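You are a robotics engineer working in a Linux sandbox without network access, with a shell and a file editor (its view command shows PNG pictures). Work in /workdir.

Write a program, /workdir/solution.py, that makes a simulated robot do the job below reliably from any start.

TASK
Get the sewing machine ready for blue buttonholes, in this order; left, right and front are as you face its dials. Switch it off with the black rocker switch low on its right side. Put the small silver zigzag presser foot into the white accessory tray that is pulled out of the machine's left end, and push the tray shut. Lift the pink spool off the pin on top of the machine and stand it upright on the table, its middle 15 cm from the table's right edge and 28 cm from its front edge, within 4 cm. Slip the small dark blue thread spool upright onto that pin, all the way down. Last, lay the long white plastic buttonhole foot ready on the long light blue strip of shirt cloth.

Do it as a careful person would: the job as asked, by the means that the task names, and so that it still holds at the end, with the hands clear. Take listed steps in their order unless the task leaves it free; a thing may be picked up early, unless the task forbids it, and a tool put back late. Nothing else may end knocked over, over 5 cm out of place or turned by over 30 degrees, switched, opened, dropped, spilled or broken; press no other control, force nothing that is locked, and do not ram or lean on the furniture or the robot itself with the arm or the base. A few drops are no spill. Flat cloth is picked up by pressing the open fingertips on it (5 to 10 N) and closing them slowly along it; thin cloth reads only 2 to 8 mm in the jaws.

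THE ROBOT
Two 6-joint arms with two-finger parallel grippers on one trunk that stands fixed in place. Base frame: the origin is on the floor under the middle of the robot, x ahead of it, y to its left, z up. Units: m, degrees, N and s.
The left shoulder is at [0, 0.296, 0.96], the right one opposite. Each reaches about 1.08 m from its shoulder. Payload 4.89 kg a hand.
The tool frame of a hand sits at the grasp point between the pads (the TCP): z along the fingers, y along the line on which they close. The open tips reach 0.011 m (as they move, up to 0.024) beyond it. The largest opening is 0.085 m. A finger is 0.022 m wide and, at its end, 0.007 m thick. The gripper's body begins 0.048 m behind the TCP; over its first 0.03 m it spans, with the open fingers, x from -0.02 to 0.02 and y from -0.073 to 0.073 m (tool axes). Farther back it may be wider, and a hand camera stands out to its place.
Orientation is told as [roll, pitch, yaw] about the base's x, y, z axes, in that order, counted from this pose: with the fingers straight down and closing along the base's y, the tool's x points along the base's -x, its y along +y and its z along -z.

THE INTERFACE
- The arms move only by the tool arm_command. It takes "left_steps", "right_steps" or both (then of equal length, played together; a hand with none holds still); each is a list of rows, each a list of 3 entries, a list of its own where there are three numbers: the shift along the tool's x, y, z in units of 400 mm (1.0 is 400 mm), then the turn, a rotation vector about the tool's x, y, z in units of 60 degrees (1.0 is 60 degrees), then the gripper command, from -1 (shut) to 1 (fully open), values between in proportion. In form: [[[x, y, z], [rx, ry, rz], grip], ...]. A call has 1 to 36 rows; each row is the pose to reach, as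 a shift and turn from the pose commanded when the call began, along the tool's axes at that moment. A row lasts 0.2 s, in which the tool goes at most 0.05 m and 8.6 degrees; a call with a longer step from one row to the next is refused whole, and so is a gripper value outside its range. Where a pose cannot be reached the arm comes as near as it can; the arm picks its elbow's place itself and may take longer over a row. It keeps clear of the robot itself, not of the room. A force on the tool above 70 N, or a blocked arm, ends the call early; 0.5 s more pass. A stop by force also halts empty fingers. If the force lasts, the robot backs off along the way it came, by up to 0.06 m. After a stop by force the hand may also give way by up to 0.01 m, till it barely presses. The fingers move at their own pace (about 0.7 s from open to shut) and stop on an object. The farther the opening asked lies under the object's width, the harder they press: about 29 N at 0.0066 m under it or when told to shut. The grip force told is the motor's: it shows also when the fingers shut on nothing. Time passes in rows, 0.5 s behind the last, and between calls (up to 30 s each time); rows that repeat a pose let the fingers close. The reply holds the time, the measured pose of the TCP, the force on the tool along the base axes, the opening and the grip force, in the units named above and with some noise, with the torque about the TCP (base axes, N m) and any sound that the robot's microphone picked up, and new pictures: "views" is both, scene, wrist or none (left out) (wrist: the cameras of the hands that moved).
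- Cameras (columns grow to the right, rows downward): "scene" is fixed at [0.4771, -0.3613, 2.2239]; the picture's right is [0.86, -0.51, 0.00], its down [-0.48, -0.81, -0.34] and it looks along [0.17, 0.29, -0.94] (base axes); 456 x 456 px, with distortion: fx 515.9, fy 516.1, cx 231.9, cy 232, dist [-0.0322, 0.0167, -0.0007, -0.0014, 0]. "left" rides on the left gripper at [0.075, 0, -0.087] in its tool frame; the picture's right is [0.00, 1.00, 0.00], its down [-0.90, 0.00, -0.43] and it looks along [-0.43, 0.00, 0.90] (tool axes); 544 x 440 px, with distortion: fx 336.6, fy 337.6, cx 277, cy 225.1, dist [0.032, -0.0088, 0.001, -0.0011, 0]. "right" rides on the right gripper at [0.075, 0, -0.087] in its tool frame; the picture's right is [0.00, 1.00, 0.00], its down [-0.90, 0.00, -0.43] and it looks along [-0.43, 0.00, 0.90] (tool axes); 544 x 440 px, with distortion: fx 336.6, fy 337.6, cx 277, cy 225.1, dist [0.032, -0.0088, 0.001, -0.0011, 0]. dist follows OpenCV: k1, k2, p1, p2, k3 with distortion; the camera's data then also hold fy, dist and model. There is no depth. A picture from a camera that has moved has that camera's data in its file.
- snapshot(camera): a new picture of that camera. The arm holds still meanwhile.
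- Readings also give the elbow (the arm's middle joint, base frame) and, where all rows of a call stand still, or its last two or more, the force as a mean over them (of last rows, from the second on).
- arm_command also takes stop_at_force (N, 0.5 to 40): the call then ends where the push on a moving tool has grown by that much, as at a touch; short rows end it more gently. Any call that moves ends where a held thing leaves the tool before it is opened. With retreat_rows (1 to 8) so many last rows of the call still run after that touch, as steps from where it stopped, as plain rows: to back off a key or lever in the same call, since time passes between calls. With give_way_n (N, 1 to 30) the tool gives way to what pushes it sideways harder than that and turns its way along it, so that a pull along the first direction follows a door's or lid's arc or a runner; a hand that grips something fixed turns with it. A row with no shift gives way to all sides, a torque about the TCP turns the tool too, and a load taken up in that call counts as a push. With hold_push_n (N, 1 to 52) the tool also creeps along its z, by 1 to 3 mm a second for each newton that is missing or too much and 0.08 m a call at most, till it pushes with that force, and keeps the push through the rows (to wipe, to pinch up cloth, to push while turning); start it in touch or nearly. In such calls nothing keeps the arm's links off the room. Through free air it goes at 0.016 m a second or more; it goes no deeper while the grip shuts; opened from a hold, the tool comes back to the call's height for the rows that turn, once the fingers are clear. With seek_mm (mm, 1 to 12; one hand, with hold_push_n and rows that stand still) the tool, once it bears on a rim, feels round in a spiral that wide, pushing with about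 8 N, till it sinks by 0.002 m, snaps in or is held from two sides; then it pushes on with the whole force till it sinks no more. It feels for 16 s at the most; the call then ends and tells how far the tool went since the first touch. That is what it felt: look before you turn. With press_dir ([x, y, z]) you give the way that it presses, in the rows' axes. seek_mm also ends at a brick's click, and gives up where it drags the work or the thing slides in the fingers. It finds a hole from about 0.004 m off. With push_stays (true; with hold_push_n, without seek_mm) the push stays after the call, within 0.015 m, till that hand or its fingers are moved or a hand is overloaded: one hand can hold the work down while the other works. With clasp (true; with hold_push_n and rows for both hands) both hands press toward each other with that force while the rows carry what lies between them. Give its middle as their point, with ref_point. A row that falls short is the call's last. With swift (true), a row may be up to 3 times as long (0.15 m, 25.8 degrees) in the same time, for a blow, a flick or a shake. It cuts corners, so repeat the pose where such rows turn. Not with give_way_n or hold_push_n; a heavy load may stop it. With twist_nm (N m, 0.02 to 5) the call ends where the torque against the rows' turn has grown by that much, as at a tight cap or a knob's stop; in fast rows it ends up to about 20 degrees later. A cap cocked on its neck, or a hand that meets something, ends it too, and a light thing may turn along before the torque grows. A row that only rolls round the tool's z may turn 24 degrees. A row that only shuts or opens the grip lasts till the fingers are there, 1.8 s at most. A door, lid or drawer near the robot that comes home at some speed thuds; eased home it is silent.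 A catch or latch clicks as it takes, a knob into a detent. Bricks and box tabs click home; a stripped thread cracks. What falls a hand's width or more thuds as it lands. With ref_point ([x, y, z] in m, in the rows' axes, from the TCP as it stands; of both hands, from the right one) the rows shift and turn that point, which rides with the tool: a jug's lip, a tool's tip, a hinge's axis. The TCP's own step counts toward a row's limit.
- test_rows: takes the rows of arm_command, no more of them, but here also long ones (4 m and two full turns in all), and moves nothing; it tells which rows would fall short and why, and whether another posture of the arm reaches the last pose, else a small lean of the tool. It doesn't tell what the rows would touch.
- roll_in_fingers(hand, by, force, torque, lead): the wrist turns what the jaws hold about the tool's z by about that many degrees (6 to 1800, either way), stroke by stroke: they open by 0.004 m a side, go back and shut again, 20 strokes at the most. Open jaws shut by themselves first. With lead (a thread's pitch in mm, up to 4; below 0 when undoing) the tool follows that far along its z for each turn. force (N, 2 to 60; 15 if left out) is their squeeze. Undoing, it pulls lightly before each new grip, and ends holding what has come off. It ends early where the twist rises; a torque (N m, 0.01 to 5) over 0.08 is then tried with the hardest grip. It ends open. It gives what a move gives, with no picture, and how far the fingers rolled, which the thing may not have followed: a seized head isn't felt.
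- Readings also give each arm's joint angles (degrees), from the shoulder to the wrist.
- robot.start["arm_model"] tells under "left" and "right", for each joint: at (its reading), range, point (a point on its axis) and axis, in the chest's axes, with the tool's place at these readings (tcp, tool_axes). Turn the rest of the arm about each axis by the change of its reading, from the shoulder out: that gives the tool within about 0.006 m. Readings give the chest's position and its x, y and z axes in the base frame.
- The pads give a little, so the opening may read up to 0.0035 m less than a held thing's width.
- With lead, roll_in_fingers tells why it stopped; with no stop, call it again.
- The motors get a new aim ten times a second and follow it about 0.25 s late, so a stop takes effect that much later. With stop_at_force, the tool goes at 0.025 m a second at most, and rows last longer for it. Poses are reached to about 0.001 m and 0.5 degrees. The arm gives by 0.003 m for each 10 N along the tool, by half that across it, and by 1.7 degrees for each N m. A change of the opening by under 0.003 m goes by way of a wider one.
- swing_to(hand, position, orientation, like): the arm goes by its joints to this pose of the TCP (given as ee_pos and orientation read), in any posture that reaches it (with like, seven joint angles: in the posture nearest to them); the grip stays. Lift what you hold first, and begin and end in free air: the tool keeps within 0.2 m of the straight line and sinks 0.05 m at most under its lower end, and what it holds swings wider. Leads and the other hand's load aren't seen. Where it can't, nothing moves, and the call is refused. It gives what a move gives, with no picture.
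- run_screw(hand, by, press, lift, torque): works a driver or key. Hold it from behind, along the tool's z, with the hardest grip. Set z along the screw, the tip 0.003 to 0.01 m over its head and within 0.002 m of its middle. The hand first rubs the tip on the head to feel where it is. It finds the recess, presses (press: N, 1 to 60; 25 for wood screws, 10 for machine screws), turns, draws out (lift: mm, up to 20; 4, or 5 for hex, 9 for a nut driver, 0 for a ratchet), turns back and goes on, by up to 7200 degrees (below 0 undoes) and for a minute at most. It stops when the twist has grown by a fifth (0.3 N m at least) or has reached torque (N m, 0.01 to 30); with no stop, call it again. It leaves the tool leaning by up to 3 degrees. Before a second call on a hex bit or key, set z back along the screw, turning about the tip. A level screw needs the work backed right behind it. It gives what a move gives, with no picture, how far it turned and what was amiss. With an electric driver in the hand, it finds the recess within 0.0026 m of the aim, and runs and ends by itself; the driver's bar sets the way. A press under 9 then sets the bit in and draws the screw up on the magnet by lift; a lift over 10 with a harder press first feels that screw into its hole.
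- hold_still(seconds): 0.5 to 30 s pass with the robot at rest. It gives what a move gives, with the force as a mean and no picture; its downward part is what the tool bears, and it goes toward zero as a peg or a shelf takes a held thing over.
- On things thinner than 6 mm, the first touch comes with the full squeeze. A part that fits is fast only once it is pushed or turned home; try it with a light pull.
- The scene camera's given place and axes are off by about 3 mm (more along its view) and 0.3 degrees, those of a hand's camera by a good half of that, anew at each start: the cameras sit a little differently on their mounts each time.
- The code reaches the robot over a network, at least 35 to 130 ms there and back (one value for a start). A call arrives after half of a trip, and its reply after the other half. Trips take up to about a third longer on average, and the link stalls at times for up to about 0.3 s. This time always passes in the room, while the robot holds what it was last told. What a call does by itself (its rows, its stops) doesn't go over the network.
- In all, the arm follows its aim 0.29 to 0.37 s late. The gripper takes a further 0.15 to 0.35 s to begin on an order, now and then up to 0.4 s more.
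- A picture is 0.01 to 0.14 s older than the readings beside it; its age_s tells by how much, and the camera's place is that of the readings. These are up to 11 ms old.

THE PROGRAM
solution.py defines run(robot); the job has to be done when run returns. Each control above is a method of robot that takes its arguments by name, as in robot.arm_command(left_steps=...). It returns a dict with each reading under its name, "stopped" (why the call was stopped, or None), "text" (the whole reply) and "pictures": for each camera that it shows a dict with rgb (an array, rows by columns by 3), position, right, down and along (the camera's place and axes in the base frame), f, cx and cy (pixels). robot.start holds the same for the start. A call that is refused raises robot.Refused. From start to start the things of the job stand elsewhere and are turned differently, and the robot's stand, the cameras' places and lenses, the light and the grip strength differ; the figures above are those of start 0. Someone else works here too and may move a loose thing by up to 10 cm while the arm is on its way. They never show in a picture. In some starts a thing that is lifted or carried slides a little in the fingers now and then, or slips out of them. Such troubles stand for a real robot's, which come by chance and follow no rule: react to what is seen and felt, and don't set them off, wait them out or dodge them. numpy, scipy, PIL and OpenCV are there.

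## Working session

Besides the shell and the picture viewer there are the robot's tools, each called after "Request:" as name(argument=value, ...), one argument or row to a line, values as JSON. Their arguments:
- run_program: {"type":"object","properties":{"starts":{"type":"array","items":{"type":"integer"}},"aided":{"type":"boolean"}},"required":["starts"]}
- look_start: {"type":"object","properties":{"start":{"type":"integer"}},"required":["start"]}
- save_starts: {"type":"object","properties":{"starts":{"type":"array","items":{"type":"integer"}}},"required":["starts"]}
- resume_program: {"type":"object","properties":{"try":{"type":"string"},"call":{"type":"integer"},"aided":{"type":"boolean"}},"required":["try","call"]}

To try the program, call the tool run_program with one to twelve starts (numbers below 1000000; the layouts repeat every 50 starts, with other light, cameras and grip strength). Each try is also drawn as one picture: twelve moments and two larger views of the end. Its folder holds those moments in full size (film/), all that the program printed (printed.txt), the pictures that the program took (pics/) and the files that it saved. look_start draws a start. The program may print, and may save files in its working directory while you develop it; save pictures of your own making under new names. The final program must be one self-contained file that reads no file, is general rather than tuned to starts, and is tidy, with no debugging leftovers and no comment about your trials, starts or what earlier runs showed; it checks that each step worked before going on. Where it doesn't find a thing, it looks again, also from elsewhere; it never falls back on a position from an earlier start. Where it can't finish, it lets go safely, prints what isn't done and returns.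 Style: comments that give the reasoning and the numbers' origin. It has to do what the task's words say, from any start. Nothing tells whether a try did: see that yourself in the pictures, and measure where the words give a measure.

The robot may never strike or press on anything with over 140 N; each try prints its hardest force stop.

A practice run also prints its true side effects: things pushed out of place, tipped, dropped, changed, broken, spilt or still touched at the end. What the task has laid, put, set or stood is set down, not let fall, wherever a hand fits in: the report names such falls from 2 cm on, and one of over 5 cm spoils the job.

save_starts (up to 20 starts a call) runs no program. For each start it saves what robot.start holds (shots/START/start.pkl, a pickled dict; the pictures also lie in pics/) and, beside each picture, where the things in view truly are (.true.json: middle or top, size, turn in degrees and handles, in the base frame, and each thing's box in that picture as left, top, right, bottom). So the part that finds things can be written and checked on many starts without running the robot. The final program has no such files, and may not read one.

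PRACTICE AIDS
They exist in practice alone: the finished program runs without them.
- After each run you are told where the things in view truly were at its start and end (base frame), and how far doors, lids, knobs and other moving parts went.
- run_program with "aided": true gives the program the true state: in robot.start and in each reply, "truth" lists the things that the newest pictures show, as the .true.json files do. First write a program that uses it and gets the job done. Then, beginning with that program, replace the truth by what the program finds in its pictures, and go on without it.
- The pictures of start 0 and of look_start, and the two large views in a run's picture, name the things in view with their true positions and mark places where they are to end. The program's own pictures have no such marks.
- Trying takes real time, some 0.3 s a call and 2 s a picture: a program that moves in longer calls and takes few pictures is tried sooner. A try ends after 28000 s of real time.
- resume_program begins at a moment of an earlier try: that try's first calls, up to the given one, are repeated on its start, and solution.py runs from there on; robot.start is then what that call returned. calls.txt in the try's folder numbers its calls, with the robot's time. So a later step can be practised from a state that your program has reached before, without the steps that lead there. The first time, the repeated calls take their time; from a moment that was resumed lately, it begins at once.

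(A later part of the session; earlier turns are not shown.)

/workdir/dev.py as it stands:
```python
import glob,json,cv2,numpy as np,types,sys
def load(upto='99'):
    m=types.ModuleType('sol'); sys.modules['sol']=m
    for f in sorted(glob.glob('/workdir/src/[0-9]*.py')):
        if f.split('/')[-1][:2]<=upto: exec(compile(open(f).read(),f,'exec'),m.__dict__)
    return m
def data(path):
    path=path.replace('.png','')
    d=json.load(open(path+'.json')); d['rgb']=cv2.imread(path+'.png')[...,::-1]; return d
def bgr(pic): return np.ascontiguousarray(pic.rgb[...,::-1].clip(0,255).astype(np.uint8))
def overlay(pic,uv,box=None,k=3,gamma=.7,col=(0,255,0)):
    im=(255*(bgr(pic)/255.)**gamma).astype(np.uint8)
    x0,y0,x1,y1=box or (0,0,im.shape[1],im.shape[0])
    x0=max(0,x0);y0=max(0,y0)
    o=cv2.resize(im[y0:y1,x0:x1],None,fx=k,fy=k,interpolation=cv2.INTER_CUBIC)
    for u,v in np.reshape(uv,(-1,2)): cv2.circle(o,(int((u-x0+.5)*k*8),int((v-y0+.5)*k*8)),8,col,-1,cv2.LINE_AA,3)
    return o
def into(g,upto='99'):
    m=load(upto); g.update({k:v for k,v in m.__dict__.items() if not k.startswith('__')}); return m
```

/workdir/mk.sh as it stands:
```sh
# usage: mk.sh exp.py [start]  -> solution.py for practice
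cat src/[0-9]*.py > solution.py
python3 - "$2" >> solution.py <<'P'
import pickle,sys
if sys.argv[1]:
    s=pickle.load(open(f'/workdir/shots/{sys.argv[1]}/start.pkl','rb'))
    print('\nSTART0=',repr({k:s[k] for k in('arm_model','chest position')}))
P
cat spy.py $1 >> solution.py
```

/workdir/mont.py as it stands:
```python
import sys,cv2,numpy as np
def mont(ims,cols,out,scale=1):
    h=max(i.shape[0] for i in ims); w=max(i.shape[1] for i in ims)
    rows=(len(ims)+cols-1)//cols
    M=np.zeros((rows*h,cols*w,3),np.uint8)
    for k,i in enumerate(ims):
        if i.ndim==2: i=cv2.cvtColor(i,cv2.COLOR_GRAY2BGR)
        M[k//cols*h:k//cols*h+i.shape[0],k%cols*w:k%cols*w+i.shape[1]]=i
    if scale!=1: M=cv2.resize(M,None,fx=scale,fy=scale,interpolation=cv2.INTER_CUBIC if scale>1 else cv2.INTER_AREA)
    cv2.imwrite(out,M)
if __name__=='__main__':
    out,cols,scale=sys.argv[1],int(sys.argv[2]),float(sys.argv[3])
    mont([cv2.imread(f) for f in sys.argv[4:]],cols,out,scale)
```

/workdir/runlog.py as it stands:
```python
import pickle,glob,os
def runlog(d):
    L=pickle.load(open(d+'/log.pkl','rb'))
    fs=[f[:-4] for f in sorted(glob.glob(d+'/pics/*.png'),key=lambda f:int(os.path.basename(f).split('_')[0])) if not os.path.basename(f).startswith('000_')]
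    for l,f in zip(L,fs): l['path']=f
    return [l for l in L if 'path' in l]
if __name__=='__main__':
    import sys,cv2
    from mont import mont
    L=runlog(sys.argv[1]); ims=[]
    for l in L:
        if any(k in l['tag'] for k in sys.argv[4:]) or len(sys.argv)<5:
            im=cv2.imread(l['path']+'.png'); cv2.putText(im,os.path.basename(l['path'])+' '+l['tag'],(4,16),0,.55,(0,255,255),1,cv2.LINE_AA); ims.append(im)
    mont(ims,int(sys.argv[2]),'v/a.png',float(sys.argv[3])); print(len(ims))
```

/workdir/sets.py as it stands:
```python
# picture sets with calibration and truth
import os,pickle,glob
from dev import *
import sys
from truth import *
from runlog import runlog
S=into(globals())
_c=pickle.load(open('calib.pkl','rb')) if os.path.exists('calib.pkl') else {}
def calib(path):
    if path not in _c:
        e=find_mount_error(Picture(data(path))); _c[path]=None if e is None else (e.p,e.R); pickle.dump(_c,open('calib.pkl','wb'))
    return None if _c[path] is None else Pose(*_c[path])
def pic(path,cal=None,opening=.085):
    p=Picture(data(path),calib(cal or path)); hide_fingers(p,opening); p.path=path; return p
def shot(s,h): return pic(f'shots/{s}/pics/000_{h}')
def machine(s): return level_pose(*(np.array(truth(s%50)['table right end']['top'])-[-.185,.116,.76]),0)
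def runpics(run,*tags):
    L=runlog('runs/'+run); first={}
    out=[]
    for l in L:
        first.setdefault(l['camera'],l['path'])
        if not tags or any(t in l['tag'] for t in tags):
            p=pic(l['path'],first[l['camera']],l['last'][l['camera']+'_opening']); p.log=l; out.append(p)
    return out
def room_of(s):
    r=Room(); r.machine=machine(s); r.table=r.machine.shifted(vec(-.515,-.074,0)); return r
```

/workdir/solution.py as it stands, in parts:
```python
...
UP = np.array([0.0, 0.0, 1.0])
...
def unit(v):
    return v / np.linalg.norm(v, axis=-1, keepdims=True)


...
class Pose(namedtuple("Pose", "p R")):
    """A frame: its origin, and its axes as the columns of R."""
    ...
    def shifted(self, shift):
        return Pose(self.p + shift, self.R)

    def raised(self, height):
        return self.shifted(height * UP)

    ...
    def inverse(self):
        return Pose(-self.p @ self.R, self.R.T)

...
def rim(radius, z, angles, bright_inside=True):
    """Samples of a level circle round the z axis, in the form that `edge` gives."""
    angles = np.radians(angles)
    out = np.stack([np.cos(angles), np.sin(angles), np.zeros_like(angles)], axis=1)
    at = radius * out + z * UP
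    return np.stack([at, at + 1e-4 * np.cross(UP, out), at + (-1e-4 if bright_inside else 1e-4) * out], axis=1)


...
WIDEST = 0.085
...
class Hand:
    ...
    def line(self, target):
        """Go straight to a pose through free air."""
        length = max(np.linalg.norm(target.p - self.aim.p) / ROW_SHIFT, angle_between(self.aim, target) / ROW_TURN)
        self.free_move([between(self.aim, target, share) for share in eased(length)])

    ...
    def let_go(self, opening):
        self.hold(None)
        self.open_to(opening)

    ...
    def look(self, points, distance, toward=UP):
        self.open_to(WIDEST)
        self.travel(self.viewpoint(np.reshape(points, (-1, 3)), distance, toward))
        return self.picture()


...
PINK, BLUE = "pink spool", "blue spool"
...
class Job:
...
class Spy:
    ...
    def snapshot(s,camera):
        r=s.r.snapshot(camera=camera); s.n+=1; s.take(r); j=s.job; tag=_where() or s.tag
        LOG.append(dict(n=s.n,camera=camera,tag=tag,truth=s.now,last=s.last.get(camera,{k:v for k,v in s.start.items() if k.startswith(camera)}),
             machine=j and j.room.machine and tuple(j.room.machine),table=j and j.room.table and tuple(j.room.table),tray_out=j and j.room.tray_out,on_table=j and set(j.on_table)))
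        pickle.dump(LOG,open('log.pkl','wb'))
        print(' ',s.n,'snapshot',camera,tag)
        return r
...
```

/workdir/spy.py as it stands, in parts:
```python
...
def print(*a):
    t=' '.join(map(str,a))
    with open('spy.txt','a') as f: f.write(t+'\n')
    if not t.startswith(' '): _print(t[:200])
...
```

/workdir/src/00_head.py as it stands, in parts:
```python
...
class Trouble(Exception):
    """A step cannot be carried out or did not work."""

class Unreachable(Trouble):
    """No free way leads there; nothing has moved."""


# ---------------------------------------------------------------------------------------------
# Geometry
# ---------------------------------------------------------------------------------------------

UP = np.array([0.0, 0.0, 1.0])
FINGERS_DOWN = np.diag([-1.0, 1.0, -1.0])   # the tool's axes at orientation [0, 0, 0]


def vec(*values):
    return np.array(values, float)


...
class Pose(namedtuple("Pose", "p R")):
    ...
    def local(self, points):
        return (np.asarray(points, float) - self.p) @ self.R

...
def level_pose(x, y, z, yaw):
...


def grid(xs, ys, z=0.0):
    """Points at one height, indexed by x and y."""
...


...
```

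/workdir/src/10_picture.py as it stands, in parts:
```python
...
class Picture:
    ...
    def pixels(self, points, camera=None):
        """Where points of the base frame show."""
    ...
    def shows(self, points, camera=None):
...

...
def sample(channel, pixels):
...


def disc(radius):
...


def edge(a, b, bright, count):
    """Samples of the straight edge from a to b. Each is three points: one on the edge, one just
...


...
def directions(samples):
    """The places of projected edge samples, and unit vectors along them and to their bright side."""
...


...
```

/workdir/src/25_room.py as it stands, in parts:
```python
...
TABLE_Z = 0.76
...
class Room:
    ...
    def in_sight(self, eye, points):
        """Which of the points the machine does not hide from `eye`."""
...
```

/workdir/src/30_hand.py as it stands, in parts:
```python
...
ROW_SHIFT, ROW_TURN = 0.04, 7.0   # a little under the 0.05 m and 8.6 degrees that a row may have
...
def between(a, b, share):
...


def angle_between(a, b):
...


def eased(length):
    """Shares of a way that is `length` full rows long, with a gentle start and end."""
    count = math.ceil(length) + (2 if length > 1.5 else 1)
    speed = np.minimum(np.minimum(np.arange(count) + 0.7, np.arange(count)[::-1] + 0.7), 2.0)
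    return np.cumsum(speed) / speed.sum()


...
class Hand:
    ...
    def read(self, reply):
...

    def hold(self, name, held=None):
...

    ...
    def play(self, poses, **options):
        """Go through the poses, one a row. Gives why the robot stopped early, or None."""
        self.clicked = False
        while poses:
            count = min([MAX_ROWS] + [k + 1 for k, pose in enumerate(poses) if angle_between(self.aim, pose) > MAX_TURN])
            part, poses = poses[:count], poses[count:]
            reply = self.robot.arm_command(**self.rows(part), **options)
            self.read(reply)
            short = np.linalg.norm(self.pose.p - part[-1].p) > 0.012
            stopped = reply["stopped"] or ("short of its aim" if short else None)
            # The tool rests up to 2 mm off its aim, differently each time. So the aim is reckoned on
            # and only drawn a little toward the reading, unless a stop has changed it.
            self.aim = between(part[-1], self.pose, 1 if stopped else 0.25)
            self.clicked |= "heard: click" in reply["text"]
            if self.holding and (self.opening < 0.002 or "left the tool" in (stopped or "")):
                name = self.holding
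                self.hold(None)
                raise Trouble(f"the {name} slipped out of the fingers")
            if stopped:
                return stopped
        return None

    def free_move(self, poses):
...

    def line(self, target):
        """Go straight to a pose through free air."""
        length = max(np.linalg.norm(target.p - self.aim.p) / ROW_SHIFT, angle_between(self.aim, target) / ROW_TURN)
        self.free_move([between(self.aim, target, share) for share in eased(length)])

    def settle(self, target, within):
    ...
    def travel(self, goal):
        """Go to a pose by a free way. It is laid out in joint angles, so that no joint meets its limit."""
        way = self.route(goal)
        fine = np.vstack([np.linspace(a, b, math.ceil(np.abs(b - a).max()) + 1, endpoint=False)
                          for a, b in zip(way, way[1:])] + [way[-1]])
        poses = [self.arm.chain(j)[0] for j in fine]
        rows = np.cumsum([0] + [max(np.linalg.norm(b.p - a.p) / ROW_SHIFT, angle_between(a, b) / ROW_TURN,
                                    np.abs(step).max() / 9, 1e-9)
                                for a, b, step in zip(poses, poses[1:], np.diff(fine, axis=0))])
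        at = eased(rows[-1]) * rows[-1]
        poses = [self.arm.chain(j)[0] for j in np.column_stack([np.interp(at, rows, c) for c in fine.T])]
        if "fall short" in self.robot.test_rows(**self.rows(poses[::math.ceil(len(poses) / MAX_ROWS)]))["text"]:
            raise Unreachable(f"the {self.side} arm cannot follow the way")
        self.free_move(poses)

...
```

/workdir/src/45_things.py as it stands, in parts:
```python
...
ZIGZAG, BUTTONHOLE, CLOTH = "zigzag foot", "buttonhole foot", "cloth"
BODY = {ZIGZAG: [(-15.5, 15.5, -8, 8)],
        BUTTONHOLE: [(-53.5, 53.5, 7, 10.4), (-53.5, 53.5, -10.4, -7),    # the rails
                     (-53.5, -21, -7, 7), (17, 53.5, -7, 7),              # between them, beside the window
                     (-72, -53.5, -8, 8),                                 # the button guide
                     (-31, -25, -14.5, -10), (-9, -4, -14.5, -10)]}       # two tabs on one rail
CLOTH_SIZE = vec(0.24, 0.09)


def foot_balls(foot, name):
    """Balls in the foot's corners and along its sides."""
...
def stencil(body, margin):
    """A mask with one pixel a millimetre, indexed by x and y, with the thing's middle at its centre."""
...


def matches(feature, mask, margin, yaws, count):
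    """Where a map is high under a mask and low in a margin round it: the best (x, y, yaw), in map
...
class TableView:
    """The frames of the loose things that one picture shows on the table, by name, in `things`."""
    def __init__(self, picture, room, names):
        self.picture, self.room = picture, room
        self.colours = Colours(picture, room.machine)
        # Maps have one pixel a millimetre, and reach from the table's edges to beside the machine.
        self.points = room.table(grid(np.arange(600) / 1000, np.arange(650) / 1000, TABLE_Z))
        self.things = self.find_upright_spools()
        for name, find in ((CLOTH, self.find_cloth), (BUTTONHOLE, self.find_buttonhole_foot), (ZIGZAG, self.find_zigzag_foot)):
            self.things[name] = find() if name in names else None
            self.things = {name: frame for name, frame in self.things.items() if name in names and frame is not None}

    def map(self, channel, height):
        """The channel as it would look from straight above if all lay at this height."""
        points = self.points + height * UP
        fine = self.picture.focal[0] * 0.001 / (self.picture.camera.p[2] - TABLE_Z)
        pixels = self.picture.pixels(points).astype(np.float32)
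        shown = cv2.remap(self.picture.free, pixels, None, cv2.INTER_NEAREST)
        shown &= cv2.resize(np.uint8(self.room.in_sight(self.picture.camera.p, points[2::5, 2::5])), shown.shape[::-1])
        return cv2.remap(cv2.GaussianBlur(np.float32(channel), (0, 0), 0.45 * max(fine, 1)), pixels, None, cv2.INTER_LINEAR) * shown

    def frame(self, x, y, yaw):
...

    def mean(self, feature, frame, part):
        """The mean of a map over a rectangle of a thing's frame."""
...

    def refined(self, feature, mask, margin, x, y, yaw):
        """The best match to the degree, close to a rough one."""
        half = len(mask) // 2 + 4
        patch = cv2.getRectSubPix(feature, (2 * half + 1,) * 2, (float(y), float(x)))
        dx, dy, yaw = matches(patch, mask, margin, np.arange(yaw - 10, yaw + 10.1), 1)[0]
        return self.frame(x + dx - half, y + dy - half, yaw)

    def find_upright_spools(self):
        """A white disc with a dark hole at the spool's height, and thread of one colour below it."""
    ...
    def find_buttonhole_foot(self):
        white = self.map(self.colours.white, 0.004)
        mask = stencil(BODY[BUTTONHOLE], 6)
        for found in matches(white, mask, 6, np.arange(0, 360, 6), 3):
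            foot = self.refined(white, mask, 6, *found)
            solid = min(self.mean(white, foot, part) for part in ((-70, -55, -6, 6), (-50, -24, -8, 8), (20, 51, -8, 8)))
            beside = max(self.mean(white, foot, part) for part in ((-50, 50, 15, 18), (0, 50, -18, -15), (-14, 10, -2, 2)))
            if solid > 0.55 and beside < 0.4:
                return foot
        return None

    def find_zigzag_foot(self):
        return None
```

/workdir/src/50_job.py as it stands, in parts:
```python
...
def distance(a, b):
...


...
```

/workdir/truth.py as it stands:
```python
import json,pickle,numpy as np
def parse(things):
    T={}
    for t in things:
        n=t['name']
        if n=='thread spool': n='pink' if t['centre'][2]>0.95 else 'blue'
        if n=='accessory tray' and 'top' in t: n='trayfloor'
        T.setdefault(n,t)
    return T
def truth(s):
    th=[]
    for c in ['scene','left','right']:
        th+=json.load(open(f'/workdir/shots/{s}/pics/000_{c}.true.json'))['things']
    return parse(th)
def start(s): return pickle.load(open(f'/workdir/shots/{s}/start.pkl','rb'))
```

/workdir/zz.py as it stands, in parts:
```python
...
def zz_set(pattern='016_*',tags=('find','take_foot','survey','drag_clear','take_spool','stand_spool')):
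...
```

```bash
cd /tmp/bash_jobs.1000/82b9b7570232; cat stdout stderr | cut -c1-200
```

```text
MISS runs/016_start0/pics/018_right survey 0.59
MISS runs/016_start3/pics/018_right survey 0.56
MISS runs/016_start4/pics/018_right survey 0.59
MISS runs/016_start5/pics/018_right survey 0.63
MISS runs/016_start6/pics/018_right survey 0.55
MISS runs/016_start7/pics/018_right survey 0.59
MISS runs/016_start9/pics/018_right survey 0.56
MISS runs/016_start20/pics/017_right survey 0.59
MISS runs/016_start21/pics/018_right survey 0.59
MISS runs/016_start38/pics/018_right survey 0.57
MISS runs/013_start0/pics/018_right survey 0.59
MISS runs/013_start0/pics/023_left survey 0.75
MISS runs/013_start0/pics/026_right survey 0.79
MISS runs/013_start0/pics/038_right survey 0.59
MISS runs/013_start0/pics/043_left survey 0.75
MISS runs/013_start0/pics/047_right survey 0.79
MISS runs/013_start0/pics/058_right survey 0.59
MISS runs/013_start0/pics/063_left survey 0.75
MISS runs/013_start0/pics/066_right survey 0.79
MISS runs/013_start0/pics/076_right survey 0.59
MISS runs/013_start0/pics/081_left survey 0.75
MISS runs/013_start0/pics/085_right survey 0.79
MISS runs/013_start0/pics/095_right survey 0.59
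MISS runs/013_start2/pics/018_right survey 0.57
MISS runs/013_start2/pics/037_right survey 0.56
MISS runs/013_start2/pics/094_right survey 0.57
MISS runs/013_start3/pics/018_right survey 0.56
MISS runs/013_start3/pics/038_right survey 0.57
MISS runs/013_start3/pics/058_right survey 0.56
MISS runs/013_start3/pics/076_right survey 0.56
MISS runs/013_start3/pics/095_right survey 0.57
MISS runs/013_start4/pics/018_right survey 0.59
MISS runs/013_start4/pics/038_right survey 0.59
MISS runs/013_start4/pics/058_right survey 0.59
MISS runs/013_start4/pics/078_right survey 0.59
MISS runs/013_start4/pics/096_right survey 0.59
MISS runs/013_start5/pics/018_right survey 0.63
MISS runs/013_start5/pics/038_right survey 0.63
MISS runs/013_start5/pics/058_right survey 0.63
MISS runs/013_start5/pics/078_right survey 0.63
MISS runs/013_start5/pics/096_right survey 0.63
MISS runs/013_start6/pics/018_right survey 0.55
MISS runs/013_start6/pics/038_right survey 0.55
MISS runs/013_start6/pics/058_right survey 0.55
MISS runs/013_start6/pics/078_right survey 0.54
MISS runs/013_start6/pics/096_right survey 0.55
MISS runs/013_start7/pics/018_right survey 0.59
MISS runs/013_start7/pics/023_left survey 0.63
MISS runs/013_start7/pics/037_right survey 0.59
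MISS runs/013_start7/pics/042_left survey 0.63
MISS runs/013_start7/pics/057_right survey 0.59
MISS runs/013_start7/pics/062_left survey 0.63
MISS runs/013_start7/pics/076_right survey 0.59
MISS runs/013_start7/pics/081_left survey 0.63
MISS runs/013_start7/pics/095_right survey 0.59
MISS runs/013_start9/pics/018_right survey 0.56
MISS runs/013_start9/pics/023_left survey 0.73
MISS runs/013_start9/pics/027_right survey 0.75
MISS runs/013_start9/pics/038_right survey 0.56
MISS runs/013_start9/pics/058_right survey 0.56
MISS runs/013_start9/pics/063_left survey 0.73
MISS runs/013_start9/pics/067_right survey 0.75
MISS runs/013_start9/pics/077_right survey 0.56
MISS runs/013_start9/pics/082_left survey 0.74
MISS runs/013_start9/pics/086_right survey 0.75
MISS runs/013_start9/pics/096_right survey 0.56
MISS runs/013_start13/pics/023_left survey 0.71
MISS runs/013_start13/pics/043_left survey 0.71
MISS runs/013_start13/pics/063_left survey 0.71
MISS runs/013_start13/pics/082_left survey 0.71
MISS runs/013_start20/pics/017_right survey 0.59
MISS runs/013_start20/pics/036_right survey 0.59
MISS runs/013_start20/pics/055_right survey 0.59
MISS runs/013_start20/pics/074_right survey 0.59
MISS runs/013_start20/pics/093_right survey 0.59
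MISS runs/013_start21/pics/018_right survey 0.59
MISS runs/013_start21/pics/023_left survey 0.65
MISS runs/013_start21/pics/038_right survey 0.59
MISS runs/013_start21/pics/043_left survey 0.65
MISS runs/013_start21/pics/058_right survey 0.59
MISS runs/013_start21/pics/063_left survey 0.65
MISS runs/013_start21/pics/076_right survey 0.59
MISS runs/013_start21/pics/081_left survey 0.65
MISS runs/013_start21/pics/095_right survey 0.59
MISS runs/013_start38/pics/018_right survey 0.57
93 2416
ins [0.77 0.82 0.9  0.99 1.   1.   1.  ] [0.4  0.53 0.87 0.98 0.99 1.  ]
sc [0.01 0.02 0.2  0.28 0.33 0.38 0.41] [-0.07  0.01  0.06  0.12  0.18  0.26]
ok [0.17 0.18 0.73 0.87 0.93 0.95 0.95] [0.   0.25 0.37 0.55 0.67 0.83]
l [0.   0.09 0.7  0.9  0.95 1.   1.  ] [0.   0.   0.15 0.55 1.   1.  ]
e [0.  0.  0.3 0.7 0.9 0.9 0.9] [0.  0.  0.  0.7 1.  1. ]
be [0.   0.   0.   0.02 0.18 0.29 0.44] [0.   0.   0.09 0.85 0.99 1.  ]
bs [0.   0.   0.   0.   0.03 0.22 0.34] [0.   0.   0.   0.85 0.96 1.  ]
sh [0.76 0.82 0.88 1.   1.   1.   1.  ] [0.53 0.88 1.   1.   1.   1.  ]
err [1.  1.9 3.9] [ 0.7  2.6 56.6]

real	10m35.941s
user	10m30.236s
sys	0m2.443s
```

View /workdir/v/a.png

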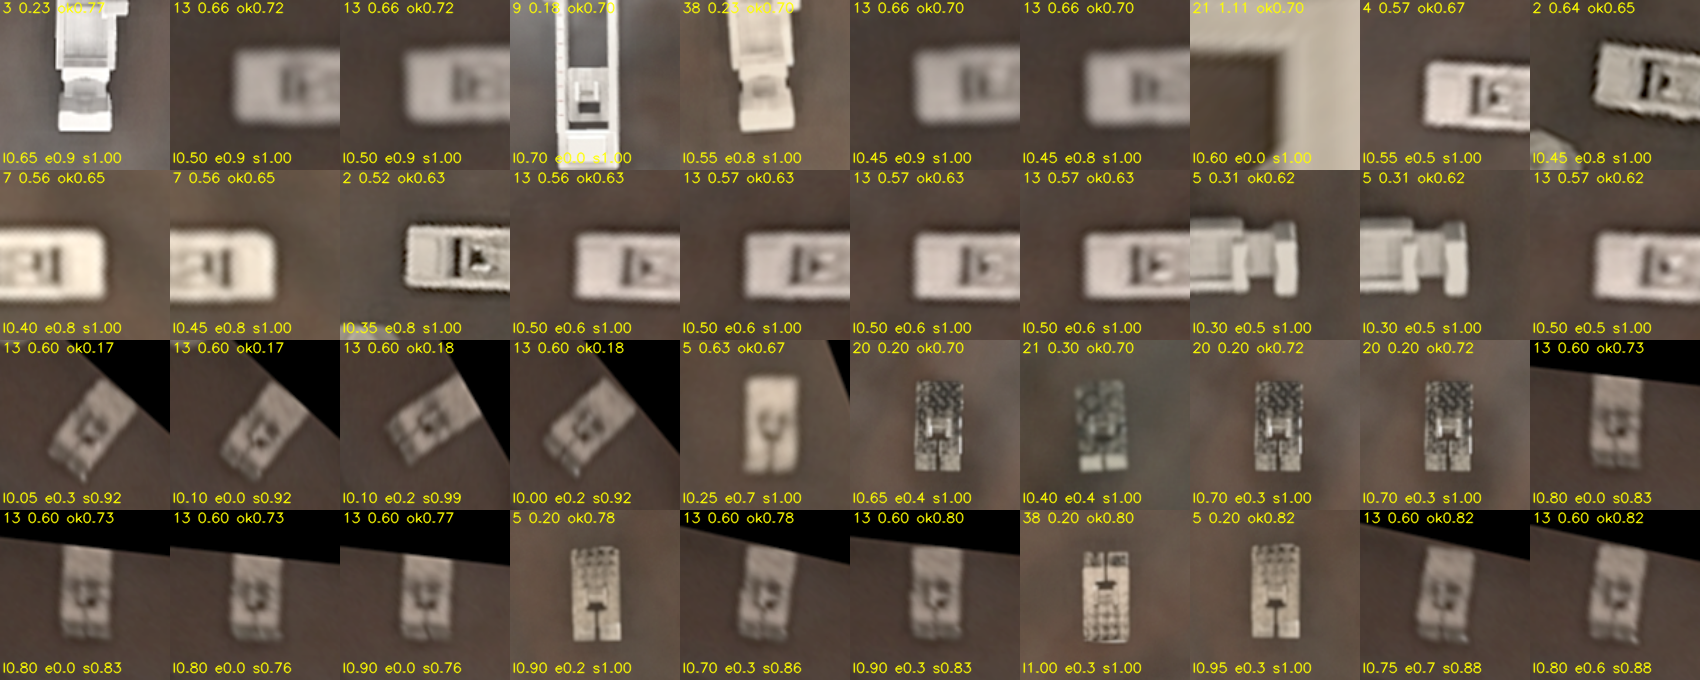

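```bash
cd /workdir; python3 - <<'E'
p='src/45_things.py'; s=open(p).read()
a=s.index("    def find_zigzag_foot")
s=s[:a]+'''    def find_zigzag_foot(self):
        """The steel mirrors the room, so it has no colour of its own. It shows as a busy patch on the
        smooth wood or cloth, and its straight sides tell it from the bobbin and the buttons."""
        picture = self.picture
        smooth = cv2.GaussianBlur(np.log(picture.grey + 20), (0, 0), 1.0)
        slopes = np.gradient(smooth)[::-1]
        # The wood's grain slopes by 0.01 a pixel, the foot's edges by 0.04 to 0.2.
        busy = np.maximum(np.clip(np.hypot(*slopes) / 0.02 - 1, 0, 1), self.colours.white)
        busy = cv2.morphologyEx(self.map(busy, 0.002), cv2.MORPH_CLOSE, disc(4))
        blur = 3000 * (picture.camera.p[2] - TABLE_Z) / picture.focal[0]   # an edge is busy for 3 pixels to each side
        mask = stencil(BODY[ZIGZAG] + blur * vec(-1, 1, -1, 1), 5)

        def across_and_along(foot):
            at, along, normal = directions(picture.pixels(foot(ZIGZAG_EDGES)))
            slope = np.stack([sample(s, at) for s in slopes], axis=1)
            return np.abs(np.sum(slope * normal, axis=1)), np.abs(np.sum(slope * along, axis=1))

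        def sharpness(foot):
            across, along = across_and_along(foot)
            return np.mean(np.sqrt(across) - np.sqrt(along))

        feet = []
        for found in matches(busy, mask, 5, np.arange(0, 180, 10), 10):
            foot = self.refined(busy, mask, 5, *found)
            x, y = 17.5 + blur, 10 + blur
            beside = sorted(self.mean(busy, foot, part) for part in
                            ((-x - 4, -x, -6, 6), (x, x + 4, -6, 6), (-13, 13, y, y + 3), (-13, 13, -y - 3, -y)))
            shown = picture.shows(foot(grid(np.linspace(-0.02, 0.02, 9), np.linspace(-0.01, 0.01, 5)))).all()
            if not shown or beside[2] > 0.4 or self.mean(busy, foot, (-15, 15, -7, 7)) < 0.6:   # one side may have a neighbour
                continue
            for step in (1, 0.5):
                foot = max((foot @ level_pose(step * dx / 1000, step * dy / 1000, 0, step * yaw) for dx, dy, yaw in
                            itertools.product(range(-2, 3), range(-1, 2), range(-6, 7, 3))), key=sharpness)
            across, along = across_and_along(foot)
            feet.append((np.mean((across > 0.02) & (across > 2 * along)), sharpness(foot), beside, foot))
        self.feet = feet
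        return None
'''
s=s.replace('''CLOTH_SIZE = vec(0.24, 0.09)
''','''CLOTH_SIZE = vec(0.24, 0.09)
ZIGZAG_EDGES = np.concatenate([edge((-0.0145, s * 0.008, 0.002), (0.0145, s * 0.008, 0.002), (0, -s, 0), 20) for s in (-1, 1)]
                              + [edge((s * 0.0155, -0.007, 0.002), (s * 0.0155, 0.007, 0.002), (-s, 0, 0), 10) for s in (-1, 1)])
''')
open(p,'w').write(s)
E
cat > zz3.py <<'E'
from zz import *
import time,sys
R=[]; k=int(sys.argv[1]); n=0
for p in zz_set('016_*'):
    n+=1
    if n%2!=k: continue
    t0=time.time()
    try: v=TableView(p,p.room,{ZIGZAG})
    except Trouble: continue
    hit=False
    for ok,sc,beside,f in v.feet:
        true=p.zig is not None and distance(f.p,np.array(p.zig['centre']))<.006
        hit|=true
        d=dict(ok=ok,sc=sc,b=beside[3],b2=beside[2],true=true,run=p.run,path=p.path,far=np.linalg.norm(p.camera.p-f.p),tag=p.log['tag'],t=time.time()-t0)
        if true: d.update(err=(f.p-p.zig['centre'])[:2]*1000,ye=(f.yaw-p.zig['yaw']+180)%180-90)
        g=f(grid(np.arange(-.03,.03,.0005),np.arange(-.03,.03,.0005),.002))
        d['im']=(255*(cv2.remap(bgr(p),np.float32(p.pixels(g)),None,cv2.INTER_CUBIC)/255.)**.7).astype(np.uint8)
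        R.append(d)
    if p.zig and not hit and p.shows(np.array(p.zig['centre'])) and p.room.in_sight(p.camera.p,np.array([p.zig['centre']]))[0]: print('MISS',p.path,p.log['tag'],np.linalg.norm(p.camera.p-p.zig['centre']).round(2))
pickle.dump(R,open(f'/tmp/R{k}.pkl','wb'))
E
cat > zz4.py <<'E'
import pickle,numpy as np,cv2
from mont import mont
R=pickle.load(open('/tmp/R0.pkl','rb'))+pickle.load(open('/tmp/R1.pkl','rb'))
T=[d for d in R if d['true']]; F=[d for d in R if not d['true']]
print(len(T),len(F))
for k in('sc','ok','b','b2','t'):
    print(k,np.percentile([d[k] for d in T],[0,2,10,50,90,98,100]).round(2),np.percentile([d[k] for d in F],[0,10,50,90,98,100]).round(2))
print('err',np.percentile([np.linalg.norm(d['err']) for d in T],[50,90,100]).round(1),np.percentile([abs(d['ye']) for d in T],[50,90,100]).round(1))
F.sort(key=lambda d:-d['ok']); T.sort(key=lambda d:d['ok'])
ims=[]
for d in F[:20]+T[:10]:
    im=cv2.resize(d['im'],(150,150))
    cv2.putText(im,f"{d['run'][9:]} {d['far']:.2f} ok{d['ok']:.2f}",(2,12),0,.45,(0,255,255),1,cv2.LINE_AA)
    cv2.putText(im,f"s{d['sc']:.2f} b{d['b']:.2f}",(2,142),0,.45,(0,255,255),1,cv2.LINE_AA); ims.append(im)
mont(ims,10,'v/a.png',1)
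E
export OMP_NUM_THREADS=1; time (python3 zz3.py 0 & python3 zz3.py 1; wait); python3 zz4.py
```

```text
MISS runs/016_start13/pics/049_left stow_zigzag_foot/take_foot/find 0.33
MISS runs/016_start13/pics/014_right survey 0.59
MISS runs/016_start20/pics/017_right survey 0.59
77 359
sc [0.14 0.19 0.24 0.3  0.34 0.39 0.41] [-0.02  0.04  0.09  0.19  0.22  0.23]
ok [0.68 0.76 0.82 0.9  0.93 0.95 0.97] [0.   0.22 0.42 0.57 0.63 0.83]
b [0.   0.   0.01 0.06 0.38 0.79 0.96] [0.   0.01 0.41 1.   1.   1.  ]
b2 [0.   0.   0.   0.01 0.09 0.17 0.26] [0.   0.   0.05 0.26 0.36 0.4 ]
t [1.21 1.24 1.39 1.58 1.72 1.84 1.94] [1.03 1.27 1.56 1.75 1.9  1.94]
err [0.8 1.6 2.3] [0.8 1.7 4.2]
real	2m18.039s
user	4m27.336s
sys	0m1.788s
```

View /workdir/v/a.png

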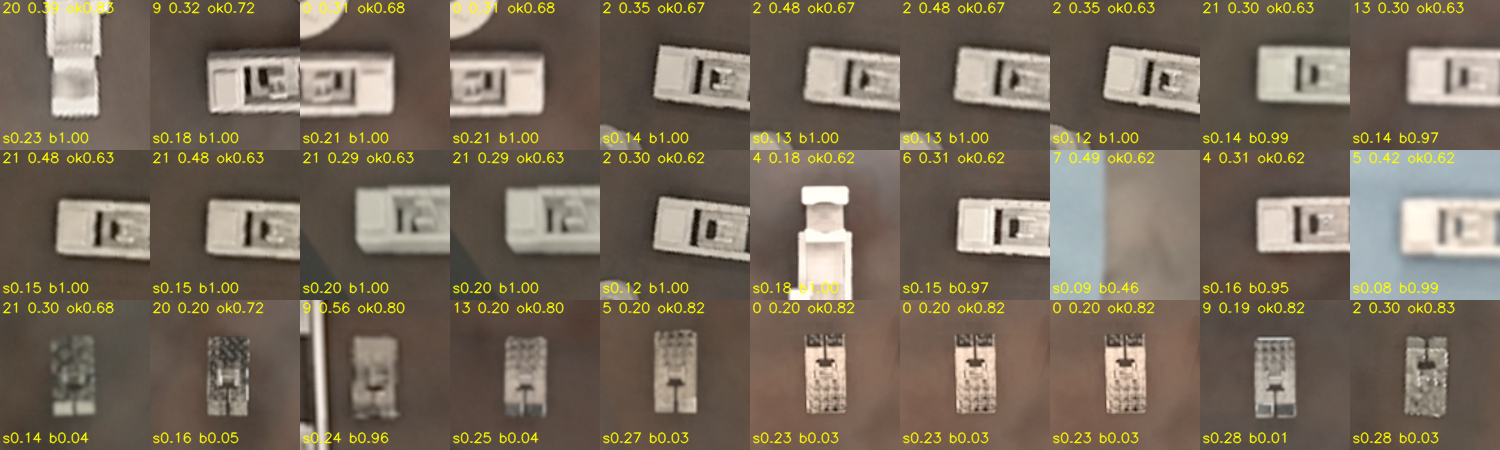

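```bash
cd /workdir; python3 - <<'E'
p='src/45_things.py'; s=open(p).read()
s=s.replace('''        busy = np.maximum(np.clip(np.hypot(*slopes) / 0.02 - 1, 0, 1), self.colours.white)
        busy = cv2.morphologyEx(self.map(busy, 0.002), cv2.MORPH_CLOSE, disc(4))
''','''        white = self.map(self.colours.white, 0.002)
        busy = np.maximum(self.map(np.clip(np.hypot(*slopes) / 0.02 - 1, 0, 1), 0.002), white)
        busy = cv2.morphologyEx(busy, cv2.MORPH_CLOSE, disc(4))
''')
s=s.replace('''            x, y = 17.5 + blur, 10 + blur
            beside = sorted(self.mean(busy, foot, part) for part in
                            ((-x - 4, -x, -6, 6), (x, x + 4, -6, 6), (-13, 13, y, y + 3), (-13, 13, -y - 3, -y)))
            shown = picture.shows(foot(grid(np.linspace(-0.02, 0.02, 9), np.linspace(-0.01, 0.01, 5)))).all()
            if not shown or beside[2] > 0.4 or self.mean(busy, foot, (-15, 15, -7, 7)) < 0.6:   # one side may have a neighbour
                continue
''','''            x, y = 17.5 + blur, 10 + blur
            ends, sides = [(-x - 6, -x, -9, 9), (x, x + 6, -9, 9)], [(-13, 13, y, y + 3), (-13, 13, -y - 3, -y)]
            beside = sorted(self.mean(busy, foot, part) for part in ends + sides)
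            # It may have a neighbour on one side, but what goes on white past an end is the buttonhole foot.
            if (self.mean(busy, foot, (-15, 15, -7, 7)) < 0.6 or beside[2] > 0.4
                    or max(self.mean(white, foot, part) for part in ends) > 0.3
                    or not picture.shows(foot(1.3 * ZIGZAG_EDGES[:, 0])).all()):
                continue
''')
s=s.replace('''            if solid > 0.55 and beside < 0.4:
                return foot
''','''            if solid > 0.55 and beside < 0.4:
                self.blank = cv2.dilate(np.uint8(self.covered(foot, BODY[BUTTONHOLE])), disc(3))
                return foot
''')
s=s.replace('''        self.things = self.find_upright_spools()
''','''        self.blank = np.zeros(self.points.shape[:2], np.uint8)   # 1 on what is already accounted for
        self.things = self.find_upright_spools()
''')
s=s.replace("        shown &= cv2.resize(","        shown &= ~self.blank & cv2.resize(")
s=s.replace('''    def refined(self''','''    def covered(self, frame, body):
        x, y, _ = np.moveaxis(1000 * frame.local(self.points), -1, 0)
        return np.any([(x0 <= x) & (x <= x1) & (y0 <= y) & (y <= y1) for x0, x1, y0, y1 in body], axis=0)

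    def refined(self''')
open(p,'w').write(s)
E
sed -i 's/TableView(p,p.room,{ZIGZAG})/TableView(p,p.room,{ZIGZAG,BUTTONHOLE})/' zz3.py
export OMP_NUM_THREADS=1; time (python3 zz3.py 0 & python3 zz3.py 1; wait); python3 zz4.py
```

```text
MISS runs/016_start13/pics/014_right survey 0.59
MISS runs/016_start20/pics/017_right survey 0.59
MISS runs/016_start13/pics/049_left stow_zigzag_foot/take_foot/find 0.33
113 294
sc [0.02 0.14 0.23 0.3  0.34 0.39 0.41] [-0.02  0.03  0.08  0.1   0.12  0.22]
ok [0.17 0.68 0.82 0.9  0.93 0.95 0.97] [0.   0.18 0.35 0.5  0.55 0.62]
b [0.   0.   0.01 0.05 0.26 0.65 0.71] [0.   0.01 0.19 0.78 1.   1.  ]
b2 [0.   0.   0.   0.01 0.08 0.22 0.32] [0.   0.   0.08 0.31 0.38 0.39]
t [3.08 3.17 3.55 4.37 4.69 5.35 5.38] [2.86 3.54 4.33 4.73 5.35 5.61]
err [1.1 1.6 2.3] [ 0.8  1.8 32.4]
real	6m17.568s
user	11m35.813s
sys	0m21.368s
```

View /workdir/v/a.png

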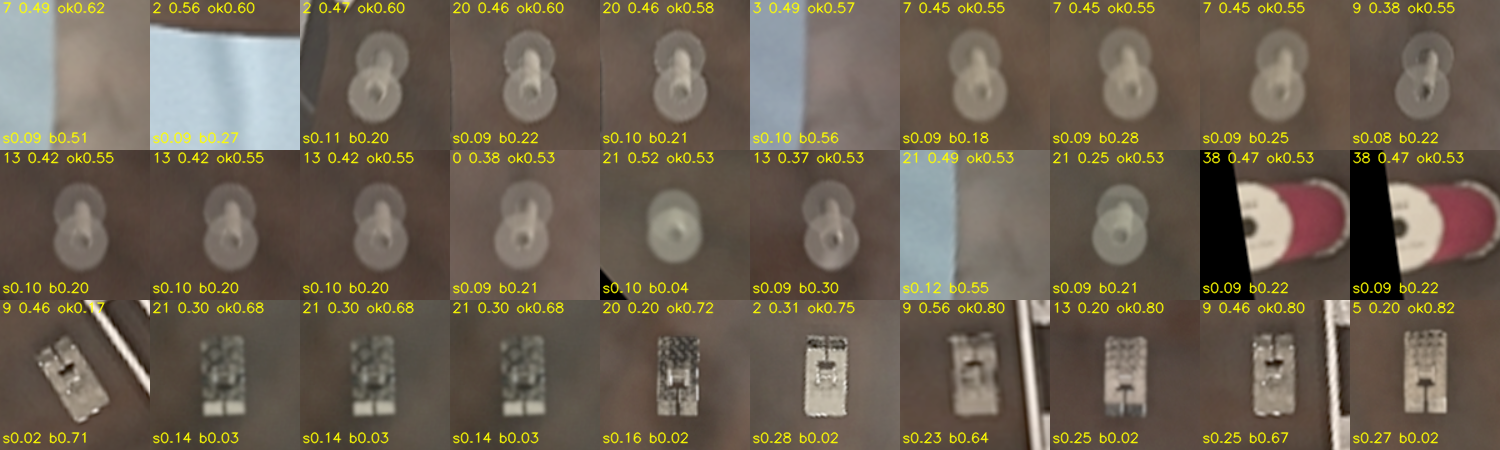

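```bash
cd /workdir; python3 - <<'E'
p='src/45_things.py'; s=open(p).read()
s=s.replace('''            feet.append((np.mean((across > 0.02) & (across > 2 * along)), sharpness(foot), beside, foot))
        self.feet = feet
        return None
''','''            feet.append((np.mean((across > 0.02) & (across > 2 * along)), foot))
        # The foot shows an edge along 0.7 to 0.95 of this outline, other things along 0.6 at most.
        share, foot = max(feet, key=lambda option: option[0], default=(0, None))
        return foot if share > 0.65 else None
''')
open(p,'w').write(s)

p='src/00_head.py'; s=open(p).read()
s=s.replace('''class Unreachable(Trouble):
    """No free way leads there; nothing has moved."""
''','''class Unreachable(Trouble):
    """No free way leads there; nothing has moved."""


class Slipped(Trouble):
    """What a hand held has left it."""

    def __init__(self, name, place):
        super().__init__(f"the {name} slipped out of the fingers")
        self.name, self.place = name, place
''')
open(p,'w').write(s)

p='src/30_hand.py'; s=open(p).read()
s=s.replace('''            if self.holding and (self.opening < 0.002 or "left the tool" in (stopped or "")):
                name = self.holding
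                self.hold(None)
                raise Trouble(f"the {name} slipped out of the fingers")
            if stopped:
                return stopped
''','''            lost = "left the tool" in (stopped or "")
            if self.holding and (lost or self.opening < 0.002):
                name = self.holding
                self.hold(None)
                raise Slipped(name, self.pose.p)
            if lost:   # late news of a slip that the opening has told already: go on from the nearest row
                poses = part[np.argmin([rows_between(self.aim, pose) for pose in part]):] + poses
            elif stopped:
                return stopped
''')
s=s.replace('''def eased(length):''','''def rows_between(a, b):
    return max(np.linalg.norm(b.p - a.p) / ROW_SHIFT, angle_between(a, b) / ROW_TURN)


def eased(length):''')
s=s.replace('''        length = max(np.linalg.norm(target.p - self.aim.p) / ROW_SHIFT, angle_between(self.aim, target) / ROW_TURN)
        self.free_move([between(self.aim, target, share) for share in eased(length)])
''','''        self.free_move([between(self.aim, target, share) for share in eased(rows_between(self.aim, target))])
''')
s=s.replace('''        rows = np.cumsum([0] + [max(np.linalg.norm(b.p - a.p) / ROW_SHIFT, angle_between(a, b) / ROW_TURN,
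                                    np.abs(step).max() / 9, 1e-9)
''','''        rows = np.cumsum([0] + [max(rows_between(a, b), np.abs(step).max() / 9, 1e-9)
''')
open(p,'w').write(s)
E
grep -n "take_spool\|slip_on\|stand_spool\|grip_spool" runs/016_start2/spy.txt | cut -c1-190; cat e6.py; cat ev.sh
```

```text
116:  114 234.4 r 1 [0.7973, 0.002, 1.1752] [-0.1, 52.0, -130.2] F [-0.2, -0.1, 0.1] w 0.0459  grip_spool
117:  115 235.7 r 3 [0.8157, 0.0192, 1.1408] [0.0, 52.0, -130.2] F [-0.4, 0.5, -0.1] w 0.0459  grip_spool
118:  116 238.1 r 9 stop=2.5 [0.8149, 0.0188, 1.0951] [0.0, 52.0, -129.7] F [-0.2, -0.6, 0.0] w 0.0459  grip_spool
119:  117 snapshot right stand_pink_spool/grip_spool
120:  118 239.4 r 2 [0.8144, 0.0178, 1.0957] [0.0, 52.0, -129.7] F [0.1, 0.2, 0.5] w 0.0459  grip_spool
121:  119 240.8 r 1 [0.8146, 0.0179, 1.0964] [0.0, 52.0, -129.8] F [-0.5, -0.1, 0.1] w 0.0283  grip_spool
123:  122 251.7 r 16 [0.585, 0.093, 0.874] [-0.3, 52.2, -80.5] F [-0.4, 0.3, 0.0] w 0.0283  stand_spool
124:  123 snapshot right stand_pink_spool/stand_spool/measure_held
126:  124 253.8 r 3 [0.5868, 0.0933, 0.8127] [-0.2, 52.1, -80.4] F [0.6, 0.2, 0.3] w 0.0283  stand_spool
127:  125 256.6 r 16 stop=2.5 [0.5862, 0.0945, 0.801] [-0.2, 52.1, -80.5] F [0.7, -0.1, 0.5] w 0.0283 TOUCH stand_spool
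128:  126 257.8 r 1 [0.5862, 0.0945, 0.801] [-0.2, 52.1, -80.5] F [-0.2, -0.2, -1.1] w 0.0457  stand_spool
129:  127 259.4 r 5 [0.5906, 0.0706, 0.8802] [-0.2, 52.1, -80.4] F [0.2, -0.1, 0.3] w 0.0457  stand_spool
130:  128 261.0 r 1 [0.5905, 0.0708, 0.8801] [-0.8, 52.4, -80.9] F [-0.4, 0.1, 1.0] w 0.0852  stand_spool
131:  129 snapshot right stand_pink_spool/stand_spool
134:  132 snapshot right mount_blue_spool/take_spool/find
136:  134 279.1 r 15 [0.5219, 0.0161, 0.8799] [-0.2, 52.0, -60.1] F [-0.7, -0.2, 0.0] w 0.0852  take_spool
137:  135 snapshot right mount_blue_spool/take_spool
139:  136 284.0 r 1 [0.5218, 0.0161, 0.8798] [-0.1, 52.0, -60.0] F [0.1, -0.3, -0.1] w 0.0461  grip_spool
140:  137 285.3 r 3 [0.5096, 0.0374, 0.8475] [-0.2, 52.0, -60.0] F [0.4, 0.6, 0.1] w 0.0461  grip_spool
141:  138 287.9 r 10 stop=2.5 [0.5081, 0.0382, 0.8025] [-0.1, 52.0, -60.0] F [0.0, -0.7, -0.1] w 0.0461  grip_spool
142:  139 snapshot right mount_blue_spool/take_spool/grip_spool
143:  140 289.2 r 2 [0.5092, 0.0373, 0.8013] [-0.1, 52.0, -60.0] F [-0.6, -0.2, 0.2] w 0.0461  grip_spool
144:  141 290.4 r 1 [0.5092, 0.0373, 0.8014] [-0.1, 52.0, -60.0] F [0.4, 0.1, 0.3] w 0.0291  grip_spool
145:  142 291.9 r 4 [0.5081, 0.0379, 0.8736] [-0.1, 51.9, -60.0] F [-0.1, 0.3, -1.2] w 0.0291  take_spool
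147:  145 snapshot right mount_blue_spool/slip_on/measure_held
149:  146 299.9 r 2 [0.8136, 0.0168, 1.1606] [-0.1, 52.2, -130.1] F [-0.6, -0.4, -0.8] w 0.0291  slip_on
150:  147 300.9 r 2 [0.8142, 0.0179, 1.1606] [-0.1, 52.2, -130.1] F [0.0, 0.8, -0.1] w 0.0291  slip_on
151:  148 303.2 r 18 stop=2.5 [0.8133, 0.0181, 1.1556] [-0.1, 52.2, -130.1] F [-0.7, -0.2, 1.1] w 0.0291 TOUCH slip_on
152:  149 313.6 r 3 hold=4 seek=5 [0.8145, 0.0172, 1.0961] [-0.2, 52.2, -130.2] F [0.7, 0.1, 5.0] w 0.0291  slip_on
153:  150 315.5 r 1 [0.8145, 0.0171, 1.0961] [-0.2, 52.2, -130.2] F [0.0, -0.3, -0.6] w 0.0465  slip_on
154:  151 317.1 r 5 [0.7994, -0.0012, 1.1729] [-0.2, 52.2, -130.2] F [-0.1, -0.1, -0.1] w 0.0465  slip_on
def run(robot):
    r=Spy(robot); side='right'
    r.start['pictures']=robot.snapshot(camera=side)['pictures']
    h=Hand(r,side,Room()); h.grip=-1
    def down(): return (h.aim.R.T@-UP).tolist()
    def show():
        r.snapshot(camera=side); print('',[(t['centre'],t['tilt']) for t in r.now if t['name']=='thread spool' and t['centre'][2]>1])
    top=h.aim
    for off,push in (((.0025,0,0),3),((0,.003,0),5),((-.003,-.002,0),3),((0,0,0),3)):
        h.settle(top.shifted(vec(*off)-.005*UP),.001); show()
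        h.feel(h.aim.raised(-.012),2.5,.001)
        rep=r.arm_command(**h.rows([h.aim]*3),hold_push_n=push,seek_mm=5,press_dir=down())
        print('',rep['stopped'],[l for l in rep['text'].split('\n') if not l.startswith(('left_','right_','time_s','chest'))])
        h.read(rep); h.aim=h.pose; show()
        h.line(Pose(h.aim.p*[1,1,0]+top.p*[0,0,1],h.aim.R))
# ev.sh before after dirs...
B=$1; A=$2; shift; shift
for d in "$@"; do if grep -q "^Trouble\|^Stopped" $d/spy.txt; then echo "== $d"; sed 's/  */ /g' $d/spy.txt | grep -v "snapshot" | sed 's/stopped in row \([0-9]*\) ([a-z]* hand):/row \1/; s/; the commanded pose.* / /' | cut -c1-190 | grep -B$B -A$A "^Trouble\|^Stopped"; fi; done
```

```bash
cd /workdir; cat > e7.py <<'E'
def setup(robot,pin,holding=None,side='right'):
    r=Spy(robot)
    r.start['pictures']={c:robot.snapshot(camera=c)['pictures'][c] for c in('left','right')}
    j=Job(r); j.room.machine=level_pose(*pin,0,0); j.room.table=j.room.machine.shifted(vec(-.515,-.074,0)); j.room.tray_out=0
    j.on_table.discard(ZIGZAG); h=getattr(j,side)
    if holding: h.grip=-1; h.hold(holding,h.pose.inverse()@Pose(h.pose([0,0,.01])-.036*UP,np.eye(3)))
    return r,j,h
def spools(r): print('',[(t['centre'],t['tilt'],t['yaw']) for t in r.now if t['name']=='thread spool'])
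def run(robot):
    r,j,h=setup(robot,PIN,PINK)
    h.line(h.aim.shifted(vec(-.17,.05,0)))
    h.line(h.aim.raised(-.12))
    h.let_go(WIDEST)
    for k in range(4):
        r.snapshot(camera='scene'); spools(r)
    t=[t for t in r.now if t['name']=='thread spool']; print('',t)
    t=max(t,key=lambda t:t['tilt']); c=np.array(t['centre'])
    for far,sl in((.3,(0,0)),(.3,(-.5,0)),(.2,(0,0)),(.22,(-.2,.7)),(.22,(-.2,-.7)),(.22,(-.9,0)),(.22,(.4,0))):
        try: h.look(c+rim(.04,0,range(0,360,30))[:,0],far,unit(vec(*sl,1))); spools(r)
        except Trouble as e: print(e)
E
python3 - <<'E'
from sets import *
open('e7.py','a').write(f"PIN={machine(2).p[:2].round(4).tolist()}\n")
E
bash mk.sh e7.py 2; tail -1 solution.py; grep -n "^ *1[12][0-9]" runs/016_start2/calls.txt | sed -n 8,14p | cut -c1-150
```

```text
PIN=[0.82, 0.024]
117:117 238.2 s snapshot
118:118 239.4 s arm_command
119:119 240.8 s arm_command
120:120 244.3 s arm_command
121:121 247.8 s test_rows
122:122 251.7 s arm_command
123:123 251.8 s snapshot
```

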